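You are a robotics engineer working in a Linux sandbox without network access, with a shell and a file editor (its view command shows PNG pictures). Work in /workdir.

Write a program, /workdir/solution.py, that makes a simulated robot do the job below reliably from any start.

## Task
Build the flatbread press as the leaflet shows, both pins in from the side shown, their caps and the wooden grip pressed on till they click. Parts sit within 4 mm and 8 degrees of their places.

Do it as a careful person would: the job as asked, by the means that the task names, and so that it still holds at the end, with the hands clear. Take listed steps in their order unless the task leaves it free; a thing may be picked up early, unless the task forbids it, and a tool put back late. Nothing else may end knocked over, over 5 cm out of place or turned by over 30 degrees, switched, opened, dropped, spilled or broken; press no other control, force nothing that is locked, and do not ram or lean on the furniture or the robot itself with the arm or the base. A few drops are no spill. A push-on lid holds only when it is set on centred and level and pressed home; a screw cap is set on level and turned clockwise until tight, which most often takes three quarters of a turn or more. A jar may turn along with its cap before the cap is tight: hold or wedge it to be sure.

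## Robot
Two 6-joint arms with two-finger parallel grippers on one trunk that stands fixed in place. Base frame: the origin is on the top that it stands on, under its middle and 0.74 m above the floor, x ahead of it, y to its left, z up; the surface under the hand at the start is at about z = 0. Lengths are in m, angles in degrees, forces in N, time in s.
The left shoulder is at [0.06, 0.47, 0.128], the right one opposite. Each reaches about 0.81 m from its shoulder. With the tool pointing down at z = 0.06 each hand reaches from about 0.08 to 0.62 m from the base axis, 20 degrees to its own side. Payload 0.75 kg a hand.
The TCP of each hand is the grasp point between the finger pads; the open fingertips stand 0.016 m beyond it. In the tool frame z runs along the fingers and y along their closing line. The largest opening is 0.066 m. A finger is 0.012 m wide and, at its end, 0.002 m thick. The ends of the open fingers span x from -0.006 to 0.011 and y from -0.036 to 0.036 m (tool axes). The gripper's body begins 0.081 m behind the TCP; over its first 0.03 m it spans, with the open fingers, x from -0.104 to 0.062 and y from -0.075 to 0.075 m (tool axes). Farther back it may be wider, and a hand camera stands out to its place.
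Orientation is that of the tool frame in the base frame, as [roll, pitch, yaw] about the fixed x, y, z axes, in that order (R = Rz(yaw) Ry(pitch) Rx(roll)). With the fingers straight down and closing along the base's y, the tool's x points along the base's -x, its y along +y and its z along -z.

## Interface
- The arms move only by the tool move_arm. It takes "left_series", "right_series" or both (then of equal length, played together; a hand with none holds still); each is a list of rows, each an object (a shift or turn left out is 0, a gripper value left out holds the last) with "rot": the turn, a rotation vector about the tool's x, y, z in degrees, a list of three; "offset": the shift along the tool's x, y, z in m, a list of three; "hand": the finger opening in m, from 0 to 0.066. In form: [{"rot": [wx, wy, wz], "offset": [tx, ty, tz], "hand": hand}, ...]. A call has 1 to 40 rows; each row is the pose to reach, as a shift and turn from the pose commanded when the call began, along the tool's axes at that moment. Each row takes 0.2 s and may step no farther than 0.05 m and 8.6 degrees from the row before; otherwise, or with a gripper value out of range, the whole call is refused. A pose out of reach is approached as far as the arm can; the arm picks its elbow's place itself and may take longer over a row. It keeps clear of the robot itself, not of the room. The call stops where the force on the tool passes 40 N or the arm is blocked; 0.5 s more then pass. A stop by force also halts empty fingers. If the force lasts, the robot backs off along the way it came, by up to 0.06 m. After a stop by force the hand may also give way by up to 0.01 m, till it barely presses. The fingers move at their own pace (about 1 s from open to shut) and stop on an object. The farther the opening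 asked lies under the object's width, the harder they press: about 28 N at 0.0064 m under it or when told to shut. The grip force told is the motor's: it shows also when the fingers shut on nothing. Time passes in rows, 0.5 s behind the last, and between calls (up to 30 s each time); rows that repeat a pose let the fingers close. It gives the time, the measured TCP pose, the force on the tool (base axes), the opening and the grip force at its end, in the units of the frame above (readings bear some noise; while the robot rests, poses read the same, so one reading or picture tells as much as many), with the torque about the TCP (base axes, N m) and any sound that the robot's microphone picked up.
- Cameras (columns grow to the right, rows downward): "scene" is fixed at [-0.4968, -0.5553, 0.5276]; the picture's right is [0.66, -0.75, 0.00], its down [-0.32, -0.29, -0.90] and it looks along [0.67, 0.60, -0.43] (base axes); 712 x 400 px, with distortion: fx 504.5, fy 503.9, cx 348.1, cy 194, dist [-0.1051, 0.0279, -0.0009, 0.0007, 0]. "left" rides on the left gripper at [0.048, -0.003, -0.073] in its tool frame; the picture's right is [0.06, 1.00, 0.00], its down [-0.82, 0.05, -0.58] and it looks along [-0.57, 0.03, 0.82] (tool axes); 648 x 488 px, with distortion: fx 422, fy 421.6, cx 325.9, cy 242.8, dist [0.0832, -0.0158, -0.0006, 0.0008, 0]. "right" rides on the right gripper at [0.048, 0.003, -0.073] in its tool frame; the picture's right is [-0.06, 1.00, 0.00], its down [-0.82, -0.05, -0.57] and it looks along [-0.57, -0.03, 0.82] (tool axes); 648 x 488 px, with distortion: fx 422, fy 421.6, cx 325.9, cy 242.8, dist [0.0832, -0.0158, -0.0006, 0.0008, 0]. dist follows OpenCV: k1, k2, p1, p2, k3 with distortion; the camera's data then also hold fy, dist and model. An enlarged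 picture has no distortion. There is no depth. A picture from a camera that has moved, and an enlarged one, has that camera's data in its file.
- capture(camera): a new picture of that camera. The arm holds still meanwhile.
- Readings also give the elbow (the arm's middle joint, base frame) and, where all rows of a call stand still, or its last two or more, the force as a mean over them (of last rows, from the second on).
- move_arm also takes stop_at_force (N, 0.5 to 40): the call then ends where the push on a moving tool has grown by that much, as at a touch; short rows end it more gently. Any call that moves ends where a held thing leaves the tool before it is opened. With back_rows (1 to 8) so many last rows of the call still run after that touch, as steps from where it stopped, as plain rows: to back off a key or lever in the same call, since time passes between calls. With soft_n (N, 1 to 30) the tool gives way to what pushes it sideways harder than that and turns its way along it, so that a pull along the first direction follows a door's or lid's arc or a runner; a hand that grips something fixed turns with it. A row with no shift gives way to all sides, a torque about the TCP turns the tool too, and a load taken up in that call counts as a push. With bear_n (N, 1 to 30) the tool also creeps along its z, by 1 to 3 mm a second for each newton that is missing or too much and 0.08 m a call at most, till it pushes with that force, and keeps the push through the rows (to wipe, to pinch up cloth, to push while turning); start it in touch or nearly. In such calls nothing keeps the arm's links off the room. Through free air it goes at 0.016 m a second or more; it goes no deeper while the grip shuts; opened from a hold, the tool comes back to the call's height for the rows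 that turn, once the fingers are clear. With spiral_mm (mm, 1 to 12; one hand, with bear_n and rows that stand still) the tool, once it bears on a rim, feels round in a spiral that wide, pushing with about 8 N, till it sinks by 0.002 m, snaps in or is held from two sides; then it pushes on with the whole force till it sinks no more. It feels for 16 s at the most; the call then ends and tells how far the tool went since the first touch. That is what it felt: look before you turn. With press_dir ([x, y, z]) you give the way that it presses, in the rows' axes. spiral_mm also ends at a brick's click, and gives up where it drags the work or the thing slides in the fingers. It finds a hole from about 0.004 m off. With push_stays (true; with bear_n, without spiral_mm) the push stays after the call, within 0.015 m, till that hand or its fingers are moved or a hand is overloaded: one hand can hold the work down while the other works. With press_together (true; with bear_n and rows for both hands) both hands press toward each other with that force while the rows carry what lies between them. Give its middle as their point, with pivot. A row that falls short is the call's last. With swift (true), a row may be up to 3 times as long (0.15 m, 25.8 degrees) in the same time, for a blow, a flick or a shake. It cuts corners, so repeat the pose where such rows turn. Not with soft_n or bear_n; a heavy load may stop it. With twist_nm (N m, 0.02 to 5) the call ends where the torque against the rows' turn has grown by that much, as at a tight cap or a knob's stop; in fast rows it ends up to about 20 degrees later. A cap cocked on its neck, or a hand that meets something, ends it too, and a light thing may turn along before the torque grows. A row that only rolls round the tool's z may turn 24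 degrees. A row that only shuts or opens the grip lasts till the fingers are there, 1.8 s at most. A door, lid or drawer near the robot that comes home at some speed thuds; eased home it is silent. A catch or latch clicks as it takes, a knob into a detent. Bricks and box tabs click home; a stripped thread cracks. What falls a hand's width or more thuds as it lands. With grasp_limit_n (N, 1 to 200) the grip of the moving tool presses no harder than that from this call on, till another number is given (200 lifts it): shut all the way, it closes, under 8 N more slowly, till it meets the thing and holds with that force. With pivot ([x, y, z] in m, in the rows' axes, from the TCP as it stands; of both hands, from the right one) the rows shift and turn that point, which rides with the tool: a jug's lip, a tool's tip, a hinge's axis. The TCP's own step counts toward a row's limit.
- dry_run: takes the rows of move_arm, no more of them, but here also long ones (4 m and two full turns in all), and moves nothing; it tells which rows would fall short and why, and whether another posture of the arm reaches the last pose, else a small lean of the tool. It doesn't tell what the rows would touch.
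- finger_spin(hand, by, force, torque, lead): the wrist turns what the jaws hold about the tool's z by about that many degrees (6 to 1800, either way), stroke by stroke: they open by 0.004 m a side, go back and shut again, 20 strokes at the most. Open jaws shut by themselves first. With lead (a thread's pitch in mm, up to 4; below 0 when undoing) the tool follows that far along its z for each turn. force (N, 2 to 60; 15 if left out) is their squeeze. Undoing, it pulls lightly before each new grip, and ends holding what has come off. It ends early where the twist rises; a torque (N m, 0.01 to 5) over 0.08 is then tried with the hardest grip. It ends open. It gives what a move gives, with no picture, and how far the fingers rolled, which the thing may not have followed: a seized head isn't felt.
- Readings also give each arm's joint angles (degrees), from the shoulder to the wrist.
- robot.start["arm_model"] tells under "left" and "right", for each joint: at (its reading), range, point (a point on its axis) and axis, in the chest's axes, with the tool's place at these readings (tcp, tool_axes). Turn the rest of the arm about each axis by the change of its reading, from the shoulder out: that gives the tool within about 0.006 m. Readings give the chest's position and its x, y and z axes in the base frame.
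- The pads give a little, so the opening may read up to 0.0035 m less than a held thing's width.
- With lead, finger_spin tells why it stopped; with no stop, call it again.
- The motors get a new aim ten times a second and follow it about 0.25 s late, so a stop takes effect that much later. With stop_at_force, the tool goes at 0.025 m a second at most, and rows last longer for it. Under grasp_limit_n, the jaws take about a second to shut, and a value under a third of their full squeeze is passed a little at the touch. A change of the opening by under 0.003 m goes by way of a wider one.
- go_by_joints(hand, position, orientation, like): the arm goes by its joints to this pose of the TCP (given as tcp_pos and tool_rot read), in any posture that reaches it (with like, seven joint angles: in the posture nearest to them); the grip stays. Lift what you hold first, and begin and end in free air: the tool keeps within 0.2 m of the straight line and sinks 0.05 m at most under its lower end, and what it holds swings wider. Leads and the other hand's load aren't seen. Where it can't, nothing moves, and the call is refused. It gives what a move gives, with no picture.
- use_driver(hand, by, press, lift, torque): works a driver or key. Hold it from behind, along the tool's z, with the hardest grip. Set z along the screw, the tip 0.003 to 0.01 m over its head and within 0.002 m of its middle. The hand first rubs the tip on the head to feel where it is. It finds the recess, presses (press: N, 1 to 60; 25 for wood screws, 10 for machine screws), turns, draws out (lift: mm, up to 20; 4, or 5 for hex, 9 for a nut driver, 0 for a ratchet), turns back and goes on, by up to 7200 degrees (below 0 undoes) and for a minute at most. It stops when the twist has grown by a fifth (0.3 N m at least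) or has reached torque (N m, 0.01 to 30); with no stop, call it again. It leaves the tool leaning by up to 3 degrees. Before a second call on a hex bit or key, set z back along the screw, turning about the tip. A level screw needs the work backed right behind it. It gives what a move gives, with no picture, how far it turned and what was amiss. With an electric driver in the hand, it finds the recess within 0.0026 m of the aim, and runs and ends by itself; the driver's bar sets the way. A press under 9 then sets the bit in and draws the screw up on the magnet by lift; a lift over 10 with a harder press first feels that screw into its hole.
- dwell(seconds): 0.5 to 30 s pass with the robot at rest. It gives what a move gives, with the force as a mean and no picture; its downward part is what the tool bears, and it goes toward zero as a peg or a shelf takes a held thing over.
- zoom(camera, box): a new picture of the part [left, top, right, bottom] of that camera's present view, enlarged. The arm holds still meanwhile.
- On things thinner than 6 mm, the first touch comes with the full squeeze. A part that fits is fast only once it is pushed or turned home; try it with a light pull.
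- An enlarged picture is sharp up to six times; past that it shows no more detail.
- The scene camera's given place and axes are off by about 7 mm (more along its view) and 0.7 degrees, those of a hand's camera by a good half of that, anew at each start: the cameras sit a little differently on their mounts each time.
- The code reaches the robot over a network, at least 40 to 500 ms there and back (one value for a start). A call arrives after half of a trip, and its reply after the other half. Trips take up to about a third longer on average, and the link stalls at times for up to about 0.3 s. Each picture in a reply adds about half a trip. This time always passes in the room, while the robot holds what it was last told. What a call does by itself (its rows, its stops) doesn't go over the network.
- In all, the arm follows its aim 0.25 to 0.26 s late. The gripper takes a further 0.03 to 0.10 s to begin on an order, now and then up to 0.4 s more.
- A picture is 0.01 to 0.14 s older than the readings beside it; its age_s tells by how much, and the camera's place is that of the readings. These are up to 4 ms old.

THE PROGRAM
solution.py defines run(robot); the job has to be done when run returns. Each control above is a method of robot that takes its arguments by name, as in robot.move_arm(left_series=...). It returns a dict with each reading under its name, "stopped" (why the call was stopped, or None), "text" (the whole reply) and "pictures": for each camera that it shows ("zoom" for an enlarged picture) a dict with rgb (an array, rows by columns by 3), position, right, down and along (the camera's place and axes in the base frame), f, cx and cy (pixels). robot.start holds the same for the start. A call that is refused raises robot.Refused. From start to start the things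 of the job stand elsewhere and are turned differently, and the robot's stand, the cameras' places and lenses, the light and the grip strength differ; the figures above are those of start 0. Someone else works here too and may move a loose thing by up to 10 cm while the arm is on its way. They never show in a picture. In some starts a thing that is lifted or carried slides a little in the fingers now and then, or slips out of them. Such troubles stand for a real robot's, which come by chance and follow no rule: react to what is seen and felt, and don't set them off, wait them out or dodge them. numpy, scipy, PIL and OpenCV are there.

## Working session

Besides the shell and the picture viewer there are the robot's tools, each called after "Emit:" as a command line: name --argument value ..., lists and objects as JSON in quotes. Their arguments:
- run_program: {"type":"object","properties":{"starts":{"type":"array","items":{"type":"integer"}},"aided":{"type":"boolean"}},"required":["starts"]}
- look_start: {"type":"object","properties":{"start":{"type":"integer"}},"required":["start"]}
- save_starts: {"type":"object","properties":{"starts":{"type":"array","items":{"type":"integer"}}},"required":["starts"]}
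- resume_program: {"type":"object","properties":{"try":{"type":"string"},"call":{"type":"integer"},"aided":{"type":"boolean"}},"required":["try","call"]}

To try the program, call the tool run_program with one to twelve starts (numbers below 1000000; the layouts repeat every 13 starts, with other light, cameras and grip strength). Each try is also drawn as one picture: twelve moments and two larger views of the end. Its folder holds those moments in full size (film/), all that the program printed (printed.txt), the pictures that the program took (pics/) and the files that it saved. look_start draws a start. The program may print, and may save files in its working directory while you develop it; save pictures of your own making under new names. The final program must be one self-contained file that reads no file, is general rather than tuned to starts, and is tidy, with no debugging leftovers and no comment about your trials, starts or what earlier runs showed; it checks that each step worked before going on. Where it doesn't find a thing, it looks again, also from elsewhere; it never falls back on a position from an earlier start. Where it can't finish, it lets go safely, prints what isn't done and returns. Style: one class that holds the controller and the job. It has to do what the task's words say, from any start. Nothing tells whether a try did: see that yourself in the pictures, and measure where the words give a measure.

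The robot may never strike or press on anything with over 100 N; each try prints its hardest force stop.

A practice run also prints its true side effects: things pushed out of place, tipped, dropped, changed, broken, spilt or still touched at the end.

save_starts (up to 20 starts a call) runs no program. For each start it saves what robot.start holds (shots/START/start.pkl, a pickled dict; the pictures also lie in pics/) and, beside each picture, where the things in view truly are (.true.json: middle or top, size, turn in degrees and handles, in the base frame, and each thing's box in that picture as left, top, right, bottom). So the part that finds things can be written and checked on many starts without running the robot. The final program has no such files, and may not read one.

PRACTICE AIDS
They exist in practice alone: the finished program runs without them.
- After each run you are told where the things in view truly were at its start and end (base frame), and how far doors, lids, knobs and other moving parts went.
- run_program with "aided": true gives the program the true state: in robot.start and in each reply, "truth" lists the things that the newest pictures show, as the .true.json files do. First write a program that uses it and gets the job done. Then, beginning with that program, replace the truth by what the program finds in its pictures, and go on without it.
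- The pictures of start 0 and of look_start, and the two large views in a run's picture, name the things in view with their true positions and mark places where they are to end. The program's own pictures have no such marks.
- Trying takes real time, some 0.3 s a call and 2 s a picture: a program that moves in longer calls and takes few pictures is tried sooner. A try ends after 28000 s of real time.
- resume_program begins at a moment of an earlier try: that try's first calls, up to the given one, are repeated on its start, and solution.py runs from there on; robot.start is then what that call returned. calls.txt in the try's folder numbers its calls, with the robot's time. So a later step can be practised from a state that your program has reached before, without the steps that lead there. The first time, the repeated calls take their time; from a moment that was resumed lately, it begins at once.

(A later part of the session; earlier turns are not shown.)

View /tmp/m.png

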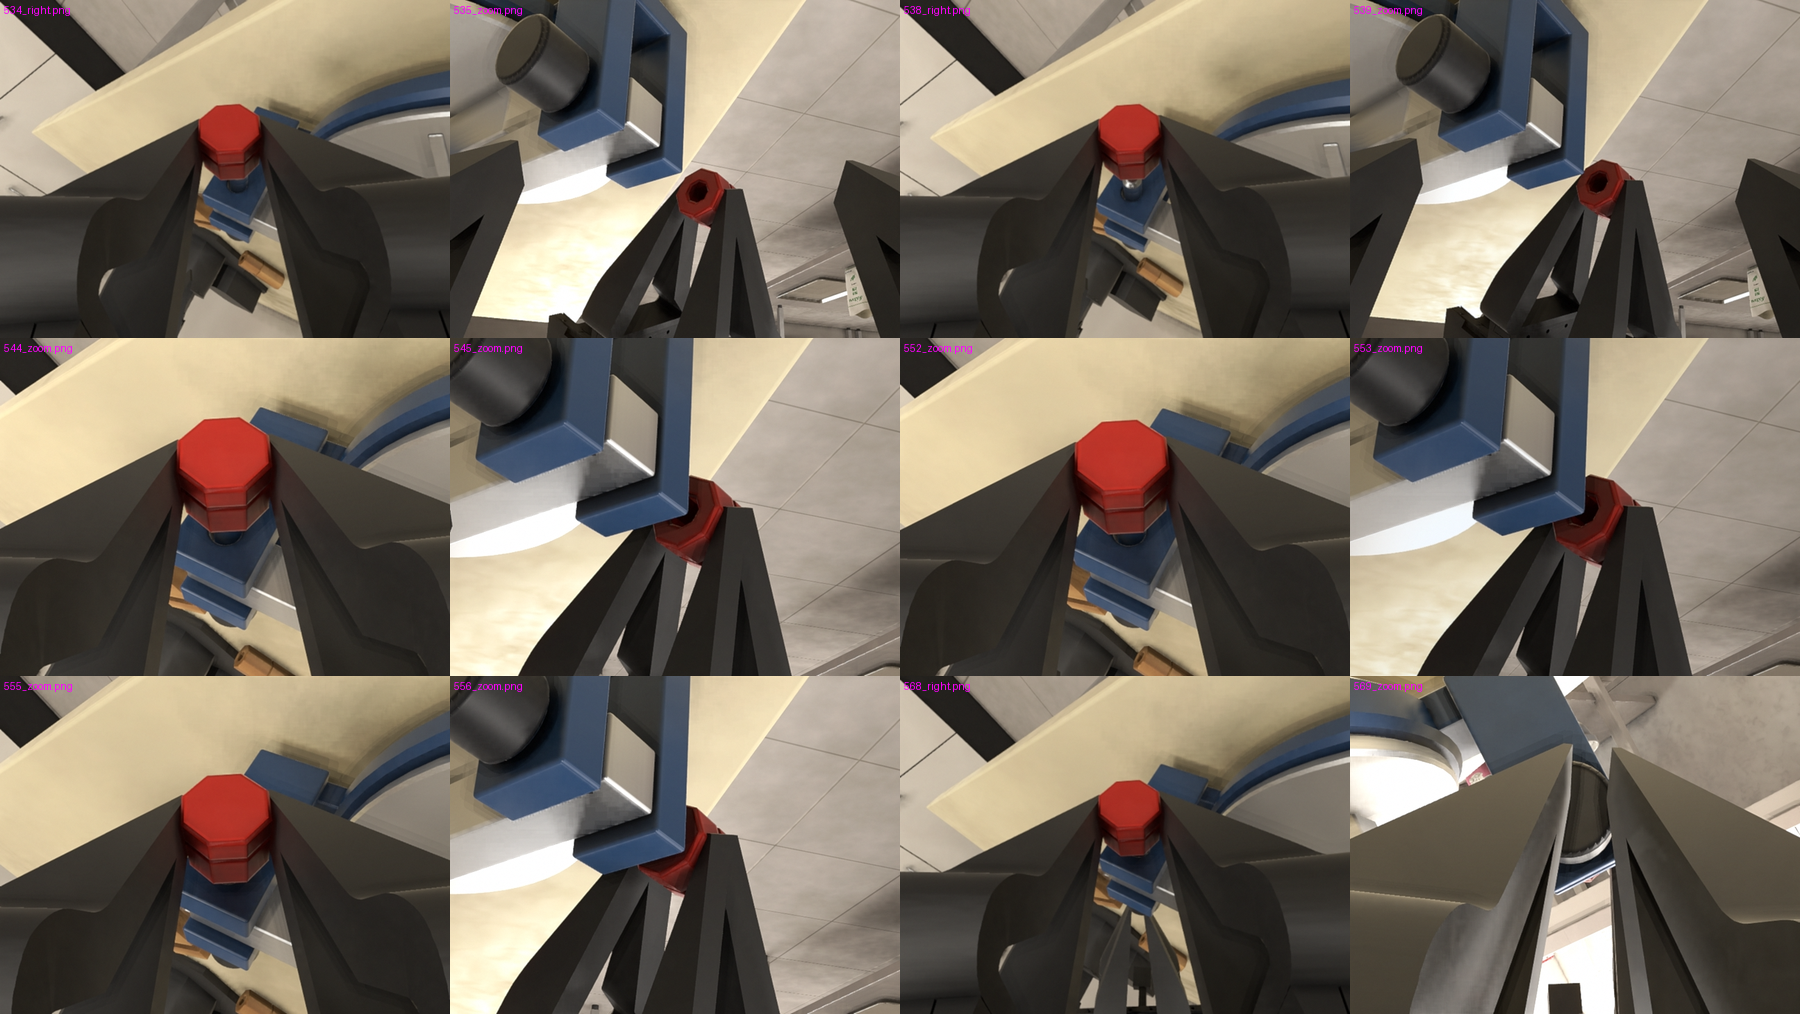

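```bash
cd /workdir; ls; ls src old dev; wc -l src/*; cat /tmp/ed.py
```

```text
dev
old
pics
runs
shots
solution.py
src
start0
dev:
__pycache__
a_dead.py
a_model.py
a_room.py
a_steps.py
a_true.py
basic.py
ck.py
dbg.py
dims.py
f_base.py
f_fing.py
f_rest.py
load.py
make.py
measure.py
mont.py
offline.py
p1_geom.py
p2_arm.py
p3_vision.py
p4_parts.py
par.py
replay029.py
worlds.pkl
worlds.py

old:
p1_geom.py
p2_arm.py
p3_vision.py
p4_parts.py
par.py
solution_044.py
solution_052.py
src_032
src_041
src_044
src_052
v1

src:
a_geom.py
b_parts.py
c_arm.py
d_vision.py
e_move.py
f_look.py
g_hold.py
h_site.py
i_steps.py
   178 src/a_geom.py
   214 src/b_parts.py
   105 src/c_arm.py
   274 src/d_vision.py
   288 src/e_move.py
   239 src/f_look.py
   209 src/g_hold.py
   142 src/h_site.py
   330 src/i_steps.py
  1979 total
def sub(path, old, new, count=1):
    s=open(path).read()
    assert s.count(old)>=1, (path, old[:60])
    assert count!=1 or s.count(old)==1, ('many', path, old[:60])
    open(path,'w').write(s.replace(old,new))
def cut(path, first, last, new):
    s=open(path).read()
    a=s.index(first); b=s.index(last,a) if last else len(s)
    open(path,'w').write(s[:a]+new+s[b:])
G,P,A,V,M,L,H,S,I=['/workdir/src/'+n+'.py' for n in 'a_geom b_parts c_arm d_vision e_move f_look g_hold h_site i_steps'.split()]
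```

```bash
cd /workdir; cat src/i_steps*
```

```text
    # ------------------------------------------------------------ mounting

    def seat(self, name, short=0):
        """Where a part belongs on its mate as that was last seen, or so many mm short of that."""
        return self.places[MATES[name][0]] @ MATES[name][1] @ short_of(name, short)

    def miss(self, name, place):
        """How far the nose of a part at this place is off its seat: in mm along the part's axes, and along its way in."""
        nose = np.array(handling(name).nose) * MM
        error = (apply(inv(self.seat(name)) @ place, nose) - nose) / MM
        return error, -error @ handling(name).axis

    def pick(self, arm, name):
        """Lifts a part with a grasp that also suits its seat; one that lies awkwardly is first laid down elsewhere."""
        suited = grasps_of(name)
        seated = self.ways(name, self.places["base"][None], suited)[0].max(1)
        if seated.max() <= 4:
            raise RuntimeError(f"the press stands where the {name} can't be mounted")
        others, wanted = handling(name).others, min(10, seated.max())
        for _ in range(8):
            tipped = self.review(arm) if name in self.mounted else self.inspect(arm, name)
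            way = tipped and self.rolling(self.bedded(name), 4)
            if way:
                self.roll_over(*way)
                continue
            self.set_fingers(arm, kind(name).width + SPARE)
            best = direct = self.best_grasp(arm, name, suited, seated)
            if direct.margin < wanted:
                best = max(direct, self.best_grasp(arm, name, others, np.full(len(others), 22)), key=lambda option: option.margin)
            if not best.margin:
                raise RuntimeError(f"the {name} lies where it can't be taken")
            if self.take(arm, name, best.grasp):
                arm.hold, place = arm.hold @ best.spin, self.places.pop(name) @ best.spin
                self.strayed.pop(name, None)
                if name in self.mounted:
                    self.mounted.remove(name)
                    self.askew = False
                elif best is direct:
                    self.homes.setdefault(name, place)
                self.rise(arm, 45, 10)
                self.check_load(arm)
                if best is direct and not tipped:
                    return
                self.put_down(arm, self.rolling if tipped else None)
                wanted = 4
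        raise RuntimeError(f"the {name} can't be picked up")

    def attend(self, helper, arm, roll):
        """Sets the idle hand's camera where it will see the other hand's load go in; gives that hand, or None."""
        name, how = arm.load, handling(arm.load)
        places = np.array([self.seat(name, short) @ roll for short in (0, how.mouth, how.mouth + 24)])
        postures = self.solve(arm, places @ inv(arm.hold))[0]
        limbs = [limb for joints in postures for limb in self.limbs(arm, joints, arm.width)]
        focus = apply(places[1], np.array(how.nose) * MM)

        def sees(joints):
            eye = (self.tool(helper, joints) @ helper.mount)[:3, 3]
            screens = [(self.stand, EYE)] + [limb for limb in limbs if limb[0] is not kind(name).form]
            return (self.clearance(helper, joints, OPEN, partner=limbs)[0] > 22
                    and not any(hidden(form, apply(inv(T), eye), apply(inv(T), [focus]), 2 * MM)[0] for form, T in screens))

        headings = yaw_of(places[0] @ inv(arm.hold)) + np.array((90, 60, 40, -90, -60, -40)) + 15 * ((self.mishaps + 1) % 3 - 1)
        if any(self.face(helper, focus, distance, (headings, 12), sees) for distance in (0.17, 0.25)):
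            self.watch(helper, focus, 150)
            return helper
        return None

    def look(self, arm, helper, span=85):
        """Looks where the load meets its mate, and tells how far it is off its seat."""
        name, how = arm.load, handling(arm.load)
        self.check_load(arm)
        self.watch(arm, apply(self.seat(name, min(how.mouth, 35)), np.array(how.nose) * MM), span, helper,
                   [mate for mate in self.mounted if mate == MATES[name][0]])
        return self.miss(name, self.tool(arm) @ arm.hold)

    def nudge(self, arm, short, point):
        """One fine step that brings a point of the load (mm) to where it is when the load is so far short of its seat."""
        point = np.array(point) * MM
        self.inch(arm, apply(arm.hold, point), apply(self.seat(arm.load, short), point))
        return self.miss(arm.load, self.tool(arm) @ arm.hold)

    def centre(self, arm, helper, short, sight):
        """Corrects till the pictures show the nose within sight of its line, about so far short of its seat."""
        looked, (error, _) = True, self.look(arm, helper)
        for attempt in range(16):
            if (np.abs(error) * (1 - np.abs(handling(arm.load).axis)) < np.multiply(sight, 1 + attempt / 30)).all():
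                if looked:
                    return True
                looked, (error, _) = True, self.look(arm, helper)
            else:
                looked, (error, _) = False, self.nudge(arm, short + 0.5 - attempt / 12, handling(arm.load).nose)
        return False

    def line_up(self, arm, helper, roll):
        """Turns the load true, well before its mate, and then brings its nose up to the mouth."""
        name, how = arm.load, handling(arm.load)
        for attempt in range(5):
            self.settle(arm, self.seat(name, how.mouth + 14) @ roll @ inv(arm.hold), 2, apply(arm.hold, np.array(how.nose) * MM))
            self.look(arm, helper, 125)
            distance, angle = apart(self.seat(name, how.mouth + 14) @ roll @ shift(*how.nose), self.tool(arm) @ arm.hold @ shift(*how.nose))
            if distance < 4 and angle < 1.2 + 0.3 * attempt:
                break
        for short in (10, 7, 5, 3.5):
            self.nudge(arm, how.mouth + short, how.nose)
        return self.centre(arm, helper, how.mouth + 2.8, how.sight)

    def slide_in(self, arm, helper):
        """Leads the lined-up load in by small steps; tells whether it got far enough."""
        how, stalls = handling(arm.load), 0
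        seen = self.miss(arm.load, self.tool(arm) @ arm.hold)[1]
        self.nudge(arm, how.mouth - 2, how.nose)
        for _ in range(24):
            short = self.look(arm, helper)[1]
            stalls, seen = stalls + 1 if short > min(seen - 1.5, how.mouth - 0.7) else 0, short
            if short < (how.enough if stalls else how.stop + 1) or self.snapped:
                return True
            if stalls > 2:
                break
            for _ in range(1 if stalls else 2):
                aim = max(short - 3.7, how.stop)
                short = self.nudge(arm, aim, how.nose if short > how.mouth - 1 else how.tail)[1]
                if short > aim + 1.2 or short < how.stop + 1:
                    break
        return False

    def back_out(self, arm):
        """Draws the load back along its way in, till it is clear of its mate."""
        how = handling(arm.load)
        for short in np.arange(self.miss(arm.load, self.tool(arm) @ arm.hold)[1] + 4, how.mouth + 12, 5):
            self.nudge(arm, short, how.tail)

    def brace(self, arm, pin):
        """Sets the fingertips behind a pin's head, and pushes it in if it is far out; gives the point of the hand that bears on it."""
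        def hand(k, short):
            return inv(arm.bias) @ self.seat(pin, short) @ BRACES[k][1]

        short = self.miss(pin, self.places[pin])[1]
        joints, free = self.solve(arm, np.array([hand(k, back) for back in (0, short + 20) for k in range(len(BRACES))]))
        room = np.minimum(2 * free, self.clearance(arm, joints, NARROW, 12, (pin,))).reshape(2, -1).min(0)
        k = np.argmax(np.minimum(room, 22) - 0.3 * np.arange(len(BRACES)))
        if room[k] < 5 - self.mishaps:
            raise RuntimeError(f"the {pin} can't be backed")
        tip = BRACES[k][0]
        self.travel(arm, joints[len(BRACES) + k], NARROW)
        self.settle(arm, hand(k, short + 14), 2, tip)
        if self.other(arm).load:
            self.look(self.other(arm), arm, 110)
        else:
            self.watch(arm, self.places[pin][:3, 3], 110, None, [pin])
        short = self.miss(pin, self.places[pin])[1]
        for back in np.arange(1, short + 11, 3)[::-1]:
            self.inch(arm, tip, apply(hand(k, back + 1), tip))
        return tip

    def push_in(self, pin):
        """Pushes a pin in that stands too far out for its cap."""
        arm = self.worker(pin)
        self.brace(arm, pin)
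        self.glide(arm, pose(self.seat(pin)[:3, 0] * -0.02) @ self.tool(arm))
        self.watch(arm, self.places[pin][:3, 3], 110, None, [pin])
        self.park(arm)

    def press(self, arm, forces, backer=None, tip=None):
        """Pushes the load home, against the other hand if one is given, harder step by step till it is heard to snap on."""
        way = self.seat(arm.load)[:3, 0]
        pushers = [(arm, arm.hold[:3, 3], way)] + ([(backer, tip, -way)] if backer else [])
        lines = [apply(self.tool(hand), point) for hand, point, _ in pushers]
        for rise in np.diff(forces, prepend=0):
            aims = []
            for (hand, point, push), line_ in zip(pushers, lines):
                drift = apply(self.tool(hand), point) - line_
                righted = solve_joints(hand.chain, pose(way * (way @ drift) - drift) @ forward(hand.chain, hand.aim)[0], hand.aim)[0]
                aims.append((hand, (righted + self.lean(hand, hand.joints, rise * push, point))[None]))
            if self.snapped or not self.send(aims, 2, rest=1):
                break
        self.relax(*[hand for hand, _, _ in pushers])
        if backer:
            self.glide(backer, pose(way * 0.02) @ self.tool(backer))

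    def swing(self):
        """How many mm the lever's free end lies beside the middle of the low fork."""
        return apply(inv(self.places["base"]) @ self.places["lever"], (2 * FORK * MM, 0, 0))[1] / MM

    def straighten(self, arm, helper):
        """Swings the lever to the middle of the press, by the grip that the hand holds."""
        for _ in range(8):
            self.look(arm, helper)
            if abs(self.swing()) < 0.6:
                break
            point = arm.hold[:3, 3]
            self.inch(arm, point, apply(self.tool(arm), point) - self.places["base"][:3, 1] * 1.2 * self.swing() * MM)
        self.relax(arm)

    def insert(self, arm, helper, roll):
        """Lines the load up and leads it in, backing out for a new try where it sticks."""
        name = arm.load
        self.reach(arm, self.seat(name, handling(name).mouth + 24) @ roll @ inv(arm.hold))
        for attempt in range(4):
            if self.line_up(arm, helper, roll) and self.slide_in(arm, helper):
                return
            between_cheeks = "pin" in name and 33 < self.miss(name, self.tool(arm) @ arm.hold)[1] < 46
            self.back_out(arm)
            if between_cheeks and attempt:
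                self.askew = True
                break
        raise RuntimeError(f"the {name} doesn't go in")

    def mount(self, name):
        """Brings one part to its seat, leaves it there, and checks it."""
        arm, how, mate = self.worker(name), handling(name), MATES[name][0]
        idle, laid, self.snapped = self.other(arm), name in ("plate", "lever"), False
        arm.bias = idle.bias = EYE
        if "cap" in name and self.miss(mate, self.places[mate])[1] > 5:
            self.push_in(mate)
        self.pick(arm, name)
        margins = self.ways(name, self.places["base"][None], [inv(arm.hold)])[0, 0]
        roll = turn("x", how.rolls[np.argmax(np.minimum(margins, 24) - np.abs(how.rolls) / 8)])
        helper = self.attend(idle, arm, roll)
        self.insert(arm, helper, roll)
        if laid:
            self.centre(arm, helper, how.stop, (0.8, 1.2, 9))
            self.nudge(arm, 0, how.nose)
            self.centre(arm, helper, 0, (0.55, 1.5, 9))
        elif "cap" in name:
            self.relax(arm)
            tip = self.brace(idle, mate)
            if norm(self.miss(name, self.tool(arm) @ arm.hold)[0][1:]) > 3.6:
                raise RuntimeError(f"the {name} has slid off its pin")
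            self.press(arm, (3, 6, 8, 10, 12, 14, 16, 18), idle, tip)
        elif name == "grip":
            self.press(arm, (1, 2, 3, 4, 5, 6, 8, 10, 12))
            if self.snapped:
                self.straighten(arm, helper)
        self.check_load(arm)
        if not (laid or "pin" in name or self.snapped):
            raise RuntimeError(f"the {name} doesn't snap on")
        self.release(arm)
        self.mounted.append(name)
        self.judge(self.watch(arm, apply(self.seat(name), np.array(how.tail) * MM), 110, helper, [name]))
        self.askew = bool(laid and (np.abs(self.miss(name, self.places[name])[0]) > np.array((1, 3, 2)) + 0.15 * self.mishaps).any())
        self.park(arm)
        self.park(idle)
        if self.askew:
            raise RuntimeError(f"the {name}'s hole isn't in line with the fork's")

    # ------------------------------------------------------------ checking and setting right

    def judge(self, counts):
        """Strikes the last part off the mounted ones if pictures show that it is gone; it holds all the earlier ones in."""
        name = self.mounted[-1]
        hits, total = counts[name]
        if total > 15 and hits < 0.3 * total:
            self.strayed[name], self.askew = self.places.pop(self.mounted.pop())[:3, 3] * (1, 1, 0), False
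            raise RuntimeError(f"the {name} isn't in its seat")

    def review(self, arm):
        """Looks at the press anew from end to end."""
        self.inspect(arm, "base")
        arm.bias = self.other(arm).bias = EYE
        for end, names in ((-FORK, ("high cap", "high pin", "lever")), (FORK + 15, ("grip", "low cap", "low pin", "lever", "plate"))):
            names, focus = [name for name in names if name in self.mounted], apply(self.places["base"], (end * MM, 0, 0.05))
            if names and self.face(arm, focus, 0.2, (yaw_of(self.places["base"]) + np.array((0, 180)), -25)):
                counts = self.watch(arm, focus, 150, None, names)
                if self.mounted[-1] in names:
                    self.judge(counts)
        self.park(arm)

    def finish(self):
        """Checks the whole press, and swings its lever back to the middle if it has shifted."""
        arm, grasps = self.worker("grip"), grasps_of("grip")
        for _ in range(3):
            self.review(self.other(arm))
            if abs(self.swing()) < 2:
                return
            if self.take(arm, "grip", grasps[self.access(arm, "grip", grasps, self.places["grip"]).argmax()]):
                self.mounted.remove("grip")
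                self.snapped = True
                self.straighten(arm, None)
                self.release(arm)
                self.mounted.append("grip")
            self.park(arm)

    def let_go(self):
        """Frees both hands without harm to the parts, and parks them."""
        for arm in sorted(self.arms, key=lambda arm: bool(arm.load)):
            self.check_load(arm)
            name = arm.load
            if name == "base" or name and self.snapped:
                self.release(arm)
                self.mounted += [name] * (name != "base")
            elif name:
                if norm(self.miss(name, self.tool(arm) @ arm.hold)[0]) < handling(name).mouth + 8:
                    self.back_out(arm)
                self.put_down(arm)
            elif self.clearance(arm, arm.joints)[0] < 15:
                self.glide(arm, self.tool(arm) @ BACK)
            self.park(arm)

    def work(self):
        """Does all that is left of the job."""
        if self.table is None:
            self.calibrate()
            self.survey()
        self.find_parts()
        if self.mishaps:
            self.review(self.worker("plate"))
        self.set_base()
        for name in PARTS[len(self.mounted) + 1 - self.askew:]:
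            self.mount(name)
        self.finish()

    def tries(self, *steps):
        """Takes some steps, and tells whether they went without a mishap."""
        try:
            for step in steps:
                step()
        except (RuntimeError, np.linalg.LinAlgError, self.robot.Refused) as trouble:
            print(f"Trouble: {trouble}.")
            self.mishaps += 1
            return False
        return True

    def build(self):
        """Does the whole job; after a mishap it frees the hands, looks at everything anew and goes on from there."""
        if self.tries(self.work) or any(self.tries(self.let_go, self.work) for _ in range(10)):
            print("The press is built.")
        else:
            any(self.tries(self.let_go) for _ in range(3))
            print("Not done:", ", ".join(PARTS[len(self.mounted) + 1:]) or "the last check")
```

```bash
cd /workdir; cat src/a_geom.py src/b_parts.py
```

```text
"""Builds the flatbread press with two arms, guided by shapes fitted to the camera pictures."""
import re
from functools import lru_cache
from heapq import heappop, heappush
from itertools import accumulate, groupby, product, takewhile
from types import SimpleNamespace as Bag

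import cv2
import numpy as np
from scipy.optimize import least_squares
from scipy.spatial import ConvexHull
from scipy.spatial.transform import Rotation

MM = 0.001
DEG = np.pi / 180
EYE = np.eye(4)
inv = np.linalg.inv
norm = np.linalg.norm


# ---------------------------------------------------------------- poses

def pose(position=(0, 0, 0), rotation=np.eye(3)):
    T = np.eye(4)
    T[:3, :3], T[:3, 3] = rotation, position
    return T


def shift(x=0.0, y=0.0, z=0.0):
    """A shift given in millimetres."""
    return pose((x * MM, y * MM, z * MM))


def turn(axis, degrees):
    return from_twist(np.eye(6)[3 + "xyz".index(axis)] * degrees * DEG)


def on_table(x, y, yaw, z=0.0):
    return pose((x, y, z)) @ turn("z", yaw)


def level(T):
    """The pose on the table that lies under a pose."""
    return on_table(*T[:2, 3], yaw_of(T))


def pointing(heading, tilt=0):
    """The tool with its camera facing the heading and its fingers down, leaning ahead by the tilt."""
    return turn("z", heading) @ turn("y", 180 - tilt)


def apply(T, points):
    return np.asarray(points, float) @ T[..., :3, :3].swapaxes(-1, -2) + (T[:3, 3] if T.ndim == 2 else T[:, None, :3, 3])


def from_twist(v):
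    return pose(v[:3], cv2.Rodrigues(np.array(v[3:], float))[0])


def to_twist(T):
    return np.concatenate([T[..., :3, 3], Rotation.from_matrix(T[..., :3, :3]).as_rotvec()], -1)


def apart(A, B):
    """Distance in millimetres and angle in degrees between two poses."""
    twist = to_twist(inv(A) @ B)
    return norm(twist[..., :3], axis=-1) / MM, norm(twist[..., 3:], axis=-1) / DEG


def adjoint(T):
    R = T[:3, :3]
    return np.block([[R, np.cross(T[:3, 3], R.T).T], [np.zeros((3, 3)), R]])


def yaw_of(T):
    return np.arctan2(T[1, 0], T[0, 0]) / DEG


def wrap(degrees):
    return (degrees + 180) % 360 - 180


def unit(v):
    return v / (norm(v, axis=-1, keepdims=True) + 1e-12)


def spread(mm, degrees):
    """Six standard deviations of a pose, from millimetres and degrees."""
    return np.r_[np.ones(3) * mm * MM, np.ones(3) * degrees * DEG]


# ---------------------------------------------------------------- shapes (given in mm)

def solid(points, rounding=0.0, trust=1.0):
    """A convex body: its planes, and its edges with the normals of the faces beside them."""
    points = np.asarray(points, float) * MM
    hull = ConvexHull(points)
    normals, edges = hull.equations[:, :3], {}
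    for i, (corners, neighbours) in enumerate(zip(hull.simplices, hull.neighbors)):
        for k, j in enumerate(neighbours):
            if i < j and normals[i] @ normals[j] < 0.99999:
                a, b = sorted(np.delete(corners, k))
                edges[a, b] = np.r_[points[a], points[b], normals[i], normals[j]]
    first = np.unique(hull.equations.round(5) + 0.0, axis=0, return_index=True)[1]
    return Bag(points=points, planes=hull.equations[first], rounding=rounding * MM, trust=trust,
               edges=np.array([edges[k] for k in sorted(edges)]))


def block(xs, ys, zs, rounding=0.5, trust=1.0):
    return solid(list(product(xs, ys, zs)), rounding, trust)


def lathe(profile, sides, axis="x", trust=1.0):
    """A round or polygonal body from (place along the axis, radius) pairs."""
    angles = (np.arange(sides) + 0.5) * 2 * np.pi / sides
    points = np.array([(h, r * np.cos(a), r * np.sin(a)) for h, r in profile for a in angles])
    return solid(points if axis == "x" else points[:, [1, 2, 0]], trust=trust)


def rod(a, b, radius):
    u, v = np.linalg.svd([np.subtract(b, a)])[2][1:]
    return solid([end + radius * (u * np.cos(t) + v * np.sin(t)) for end in (a, b) for t in np.arange(10) * np.pi / 5])


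def line(points, normal, trust):
    """Edges that lie in a flat face."""
    points = np.asarray(points, float) * MM
    return Bag(edges=np.c_[points[:-1], points[1:], np.tile(normal, (len(points) - 1, 2))], rounding=0.0, trust=trust, planes=None)


def rim(centre, normal, radius, sides=24):
    """The mouth of a level hole."""
    angles = (np.arange(sides + 1) + 0.5)[:, None] * 2 * np.pi / sides
    return line(centre + radius * (np.cos(angles) * np.cross(normal, (0, 0, 1)) + np.sin(angles) * (0, 0, 1)), normal, 0.6)


def shape(*pieces, spacing=0.97):
    """Joins solids and lines into one shape with points strewn along all its edges."""
    rows = []
    for k, piece in enumerate(pieces):
        for a, b, n1, n2 in piece.edges.reshape(-1, 4, 3):
            count = int(norm(b - a) / (spacing * MM)) + 1
            along = (np.arange(count)[:, None] + 0.5) / count
            rest = np.r_[unit(b - a), n1, n2, piece.rounding, piece.trust, k, piece.planes is None]
            rows.append(np.c_[a + along * (b - a), np.tile(rest, (count, 1))])
    rows = np.vstack(rows)
    n1, n2 = rows[:, 6:9], rows[:, 9:12]
    bend = (n1 * n2).sum(1)
    solids = [(k, piece) for k, piece in enumerate(pieces) if piece.planes is not None]
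    skin = np.vstack([piece.points for _, piece in solids] + [rows[:, :3]])
    return Bag(core=rows[:, :3] - rows[:, 12:13] * (n1 + n2) / (1 + bend[:, None]), tangent=rows[:, 3:6], n1=n1, n2=n2,
               rounding=rows[:, 12], trust=rows[:, 13], owner=rows[:, 14], sharp=(bend < 0.8) | (rows[:, 15] > 0),
               solids=solids, skin=skin[np.unique(np.floor(skin / (9 * MM)), axis=0, return_index=True)[1]])


def gap(form, placed, points, far=0.04):
    """How far each point lies outside the placed shape, up to a distance that counts as far."""
    local, result = apply(inv(placed), points), np.full(len(points), far)
    close = np.flatnonzero(((local > form.skin.min(0) - far) & (local < form.skin.max(0) + far)).all(1))
    for _, piece in form.solids:
        box = np.maximum(piece.points.min(0) - local[close], local[close] - piece.points.max(0)).max(1)
        near = close[box < far]
        result[near] = np.minimum(result[near], np.maximum(
            box[box < far], (local[near] @ piece.planes[:, :3].T + piece.planes[:, 3]).max(1)))
    return result


def hidden(form, eye, points, margin=0.0, owner=None):
    """Which of the points (in the shape's frame) lie behind one of its solids."""
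    result = np.zeros(len(points), bool)
    for k, piece in form.solids:
        start = piece.planes[:, :3] @ eye + piece.planes[:, 3] - margin
        slope = (points - eye) @ piece.planes[:, :3].T
        crossing = -start / np.where(np.abs(slope) < 1e-12, 1e-12, slope)
        enter = np.where(slope < 0, crossing, 0).max(1)
        leave = np.where(slope < 0, 1, crossing).min(1)
        result |= (enter < np.minimum(leave, 1)) & (True if owner is None else owner != k)
    return result


# ---------------------------------------------------------------- the parts and the robot (mm)
# Each part's x is its working direction: to the low fork, the lug, the peg, the tip or the bore's mouth.

OPEN, SPARE = 66, 13    # the fingers' widest opening, and how much wider than a part they come down on it
SQUEEZE = 8.5           # how much narrower than a part's width they may read and still hold it
FORK, CHEEK = 96.8, 19.9
LOW_HOLE, HIGH_HOLE, LUG_HOLE = 34.7, 54.1, 14.7
PEG_ROOT, PEG_END, PIN_TIP = 209.4, 235.4, 62.0


def base_shape():
    pieces = [lathe([(8, 78), (10, 80), (18, 80), (20, 78)], 72, "z", trust=0.6)]
    for end, height in ((1, LOW_HOLE), (-1, HIGH_HOLE)):
        pieces.append(block((end * 70, end * 108), (-15.7, 15.7), (8.5, 18), trust=0.3))
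        for side in (1, -1):
            pieces.append(block((end * 85, end * 108.6), (side * 9, side * CHEEK), (8, height + 11.8)))
            pieces.append(rim((end * FORK, side * CHEEK, height), (0, side, 0), 4.5))
    return shape(*pieces)


def plate_shape():
    return shape(lathe([(0, 76), (4.9, 76)], 72, "z"), block((-50.3, 106.8), (-8, 8), (3, 26)),
                 *[rim((FORK, 8 * side, LUG_HOLE), (0, side, 0), 4.5) for side in (1, -1)])


def lever_shape():
    form = shape(block((-10.6, PEG_ROOT), (-8, 8), (-8, 8)),
                 lathe([(PEG_ROOT, 3.7), (PEG_ROOT + 1.4, 5.1), (PEG_END - 1.4, 5.1), (PEG_END, 3.7)], 32),
                 *[rim((0, 8 * side, 0), (0, side, 0), 4.6) for side in (1, -1)])
    form.trust *= np.where((np.abs(form.core[:, 0] - 100 * MM) < 90 * MM), 0.2, 1)    # only its ends tell where it lies lengthwise
    return form


def pin_shape():
    return shape(lathe([(-8, 8.6), (-6.6, 10), (6.6, 10), (8, 8.6)], 32),
                 lathe([(8, 2.8), (9, 3.8), (PIN_TIP - 1, 3.8), (PIN_TIP, 2.8)], 32))


def rest_shape():
    """The wooden block that holds the pins, and the strap that it is screwed down by; its origin lies between their heads."""
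    return shape(block((11.2, 56), (-48.4, 48.4), (-16, 1.8)), block((-10.5, 77), (-11.5, 11.5), (-16, -13), trust=0.5))


def joined(*members):
    """One shape made of several, each given with its pose and with how much its edges count."""
    return shape(*[solid(apply(T, piece.points) / MM, piece.rounding / MM, piece.trust * trust)
                   for form, T, trust in members for _, piece in form.solids], spacing=2)


def socket_shape(half, groove, radius, bore, chamfer):
    """An eight-sided cap or grip: a solid piece and a bored piece with a groove between them."""
    pieces = [lathe([(a, radius - c), (a + c, radius), (b - c, radius), (b, radius - c)], 8)
              for a, b, c in ((-half, groove, chamfer), (groove, half, 0.7))]
    return shape(*pieces, rim((half, 0, 0), (1, 0, 0), bore, 8))


def on_leaflet(across, up):
    """A point of the printed face, from its lower edge's middle; the leaflet's x points to its back."""
    return up * np.cos(60 * DEG), across, 3 + up * np.sin(60 * DEG)


def leaflet_shape():
    rules = [((-200, up), (200, up)) for up in (94, 181, 268)] + [((0, 8), (0, 94))]
    rules += [((across, 94), (across, 268)) for across in (-100, 0, 100)]
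    rules += [((-210, 0), (210, 0), (210, 300), (-210, 300), (-210, 0))]
    stand = [(x, y, z) for y in (-210, 210) for x, z in ((2, 0), (152, 262), (193, 0))]
    normal = (-np.sin(60 * DEG), 0, np.cos(60 * DEG))
    return shape(solid(stand, trust=0.0), *[line([on_leaflet(*p) for p in rule], normal, 1.0) for rule in rules], spacing=9)


def finger_pieces(side, opening):
    """One finger and its knuckle at an opening in millimetres, in the tool's frame."""
    tip = [(x, side * (opening / 2 + y), 16) for x in (-0.9, 9) for y in (-0.1, 1.8)]
    root = [(x, side * (opening / 2 + y), -45) for x in (-23.6, 21) for y in (6.3, 29)]
    knuckle = [(x, side * (opening / 2 + y), z) for y in (9, 45) for x, z in ((19, -33), (28, -45), (28, -70), (3, -70))]
    return solid(tip + root), solid(knuckle, trust=0.0)


@lru_cache(maxsize=None)
def finger_shape(opening):
    return shape(*finger_pieces(1, opening), *finger_pieces(-1, opening), spacing=8)


def fingertip_shape(opening):
    """The fingers with only the outline of their ends to be looked for in pictures."""
    form = shape(*finger_pieces(1, opening), *finger_pieces(-1, opening))
    form.trust, form.sharp = form.trust * (form.core[:, 2] > -30 * MM), np.zeros_like(form.sharp)
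    return form


def stand_shape(chains):
    """The trunk with its mast and head, and the feet of the arms."""
    feet = [rod((x, y, 0), (x, y, top), radius) for x, y in (chain.points[0, :2] / MM for chain in chains)
            for top, radius in ((15, 114), (80, 74), (150, 56))]
    return shape(rod((0, 0, 0), (0, 0, 42), 52), rod((0, 0, 0), (0, 0, 110), 37), rod((0, 0, 100), (-135, 0, 600), 22),
                 rod((-125, 0, 570), (-160, 0, 760), 80), *feet, spacing=50)


GRIPPER = shape(block((-26, 26), (-75, 75), (-100, -70)), block((-104, -48), (-24, 24), (-140, -100)),
                block((38, 62), (-11, 11), (-92, -66)), block((-40, 22), (-24, 24), (-150, -100)),
                block((-22, 22), (-36, 36), (-225, -150)), spacing=14)

# rests: the ways in which the thing can come to lie, on the bare table first; middle: of its bulk; width: between the fingers;
# match: the least share of its outline to be seen; colour: bounds of its tones against the table's; area: of its patch, in mm².
GREY, WOOD = ((-42, -18, 8), (60, 6, 33)), ((-80, 13, -70), (20, 48, -10))
KINDS = {
    "base": Bag(form=base_shape(), rests=[EYE], middle=(0, 0, 20), size=220, match=0.6, width=39.8,
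                colour=((-150, -150, 34), (20, -8, 300)), area=(7000, 45000)),
    "plate": Bag(form=plate_shape(), rests=[EYE, shift(z=20)], middle=(3, 0, 8), size=180, match=0.66, width=16,
                 colour=GREY, area=(8000, 28000)),
    "lever": Bag(form=lever_shape(), rests=[shift(z=8), shift(z=HIGH_HOLE)], middle=(110, 0, 0), size=246, match=0.6, width=16,
                 colour=GREY, area=(1500, 8000)),
    "pin": Bag(form=pin_shape(), middle=(0, 0, 0), size=70, match=0.62, width=20,
               rests=[shift(z=z) @ turn("y", pitch) for z, pitch in ((10.7, 6.5), (16, 0), (11.5, -14), (23, 0), (29, 24))],
               colour=((-300, -18, 6), (-35, 10, 33)), area=(120, 900)),
    "cap": Bag(form=socket_shape(9, -2.2, 10.55, 4.45, 0.6), rests=[shift(z=9.75), shift(z=9) @ turn("y", -90)], middle=(0, 0, 0),
               size=25, match=0.7, width=19.5, colour=((-150, 52, -40), (20, 300, 40)), area=(150, 1400)),
    "grip": Bag(form=socket_shape(34, 6.6, 13, 5.75, 1.4), rests=[shift(z=12)], middle=(0, 0, 0), size=68, match=0.7, width=24,
                colour=WOOD, area=(900, 3600)),
    "rest": Bag(form=rest_shape(), rests=[shift(z=16)], middle=(31, 0, 3), size=92, match=0.6, colour=WOOD, area=(1000, 7000)),
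    "leaflet": Bag(form=leaflet_shape()),
}
GROOVES = shift(y=32), shift(y=-32)
FULL_REST = joined((KINDS["rest"].form, EYE, 1), *[(KINDS["pin"].form, groove, 1) for groove in GROOVES])
PARTS = "base", "plate", "low pin", "low cap", "lever", "high pin", "high cap", "grip"


def kind(name):
    return KINDS[name.split()[-1]]


def lying(place):
    """How freely a part that rests like this may lie elsewhere on its support."""
    upright = np.arange(3) == np.abs(place[2, :3]).argmax()
    return spread(np.where(upright, 0.3, 30), np.where(upright, 20, 0.3))


PAD = shift(3.5, 0, 10)    # the middle of the finger pads' ends
BACK = shift(z=-40)        # from a grasp to where the hand waits before it


def fan(point, headings, tilts):
    """Poses of the tool in a part's frame, with the pads round a point of it (mm)."""
    return [shift(*point) @ pointing(heading, tilt) @ inv(PAD) for tilt in tilts for heading in headings]


# Where each part belongs on its mate, and so in the base's frame.
MATES = {"plate": ("base", shift(z=20)), "lever": ("base", shift(-FORK, 0, HIGH_HOLE)),
         "grip": ("lever", shift(PEG_ROOT + 34) @ turn("z", 180))}
for hinge, hole in (("low", (FORK, 0, LOW_HOLE)), ("high", (-FORK, 0, HIGH_HOLE))):
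    MATES[hinge + " pin"] = "base", shift(*hole) @ shift(y=-CHEEK - 8) @ turn("z", 90)
    MATES[hinge + " cap"] = hinge + " pin", shift(PIN_TIP - 0.5) @ turn("z", 180)
SEATS = {"base": EYE}
for part_name in PARTS[1:]:
    SEATS[part_name] = SEATS[MATES[part_name][0]] @ MATES[part_name][1]

# grasps: those with which the part can be mounted, the plainest first; others: those that only serve to move it;
# spins, rolls: how the hand may be turned about the part's axis to take it, and to mount it;
# nose: the point that meets its mate first; tail: the point steered after that; axis: the way it goes in;
# mouth, stop, enough: how far from its seat the two meet, the guiding ends, and it may stick;
# sight: how well it must be lined up; play: how it may lie once it is mounted.
ROLLS, LEANS, SLANTS = (0, 15, -15, 30, -30), (0, -10, 10, 20, -20), (0, 20, -20, 45, -45)
HANDLING = {
    "plate": Bag(grasps=fan((9, 0, 19), [0], LEANS), others=fan((9, 0, 19), [0, 180], SLANTS), spins=(0,), rolls=(0,),
                 nose=(FORK, 0, LUG_HOLE), tail=(FORK, 0, LUG_HOLE), axis=(0, 0, -1), mouth=23.5, stop=2.5, enough=3.5,
                 sight=(1.5, 0.5, 9), play=spread((2, 2, 0.2), (0.2, 0.2, 2))),
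    "lever": Bag(grasps=fan((104, 0, 3.5), [180], LEANS), others=fan((104, 0, 3.5), [0, 180], SLANTS), spins=(0,), rolls=(0,),
                 nose=(0, 0, 0), tail=(0, 0, 0), axis=(0, 0, -1), mouth=20, stop=2.5, enough=3.5,
                 sight=(1.5, 0.5, 9), play=spread((2, 1, 0.3), (0.3, 0.2, 3))),
    "pin": Bag(grasps=fan((-3, 0, -0.7), [0], (10, 5, 0)) + fan((-5.5, 0, 0), [0], (-8, -15)),
               others=fan((-7, 0, 0), [0], [-25]) + fan((0, 0, 10.4), [90, -90], [0]) + fan((-4, 0, 0), [0, 180], SLANTS),
               spins=(0, 14, -14, 24, -24), rolls=ROLLS,
               nose=(PIN_TIP, 0, 0), tail=(0, 0, 0), axis=(1, 0, 0), mouth=54, stop=2.5, enough=7,
               sight=(9, 0.7, 0.7), play=spread((5, 0.4, 0.5), (0.1, 0.5, 0.5))),
    "cap": Bag(grasps=fan((-1, 0, 1), [0], (25, 20, 30, 35, 15, 40, 10)), others=fan((0, 0, 1), [0, 180], SLANTS),
               spins=(0, 45, -45, 90, -90, 135, -135, 180), rolls=ROLLS,
               nose=(9, 0, 0), tail=(5, 0, 0), axis=(1, 0, 0), mouth=9.5, stop=6, enough=8.1,
               sight=(9, 0.6, 0.6), play=spread((3, 0.5, 0.5), (30, 1, 1))),
    "grip": Bag(grasps=fan((-8, 0, 0), [0], (15, 0, -15, 30, -30)), others=fan((0, 0, 0), [0, 180], SLANTS), spins=(0,), rolls=(0,),
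                nose=(34, 0, 0), tail=(0, 0, 0), axis=(1, 0, 0), mouth=26, stop=3.5, enough=7,
                sight=(9, 0.6, 0.6), play=spread((5, 0.5, 0.5), (20, 0.5, 0.5))),
}

# Poses of the nearly shut hand whose fingertips back a pin's head, in the pin's frame.
NARROW = 7
BRACES = [(tip, shift(-8) @ turn("x", roll) @ pointing(heading, tilt) @ pose(-tip))
          for tip, heading, tilts in ((np.array((-0.9, 0, 16)) * MM, 0, (40, 50)), (np.array((9, 0, 16)) * MM, 180, (-25, -35)))
          for roll in ROLLS + (45, -45) for tilt in tilts]


@lru_cache(maxsize=None)
def press_shape(mounted):
    """The base with the mounted parts in their seats."""
    return joined((kind("base").form, EYE, 1), *[(kind(name).form, SEATS[name], 0.2) for name in mounted])


def handling(name):
    return HANDLING[name.split()[-1]]


def grasps_of(name):
    return np.array(handling(name).grasps)


def short_of(name, distance):
    """The shift that leaves a part so many mm short of its seat."""
    return shift(*np.multiply(handling(name).axis, -distance))


def stroke(end, turned, driven):
    """How the base moves when it is dragged by one fork (end 1: the low one): like a cart with its axle beyond the middle."""
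    return shift(-end * 55) @ turn("z", turned) @ shift(end * 55 + driven)
```

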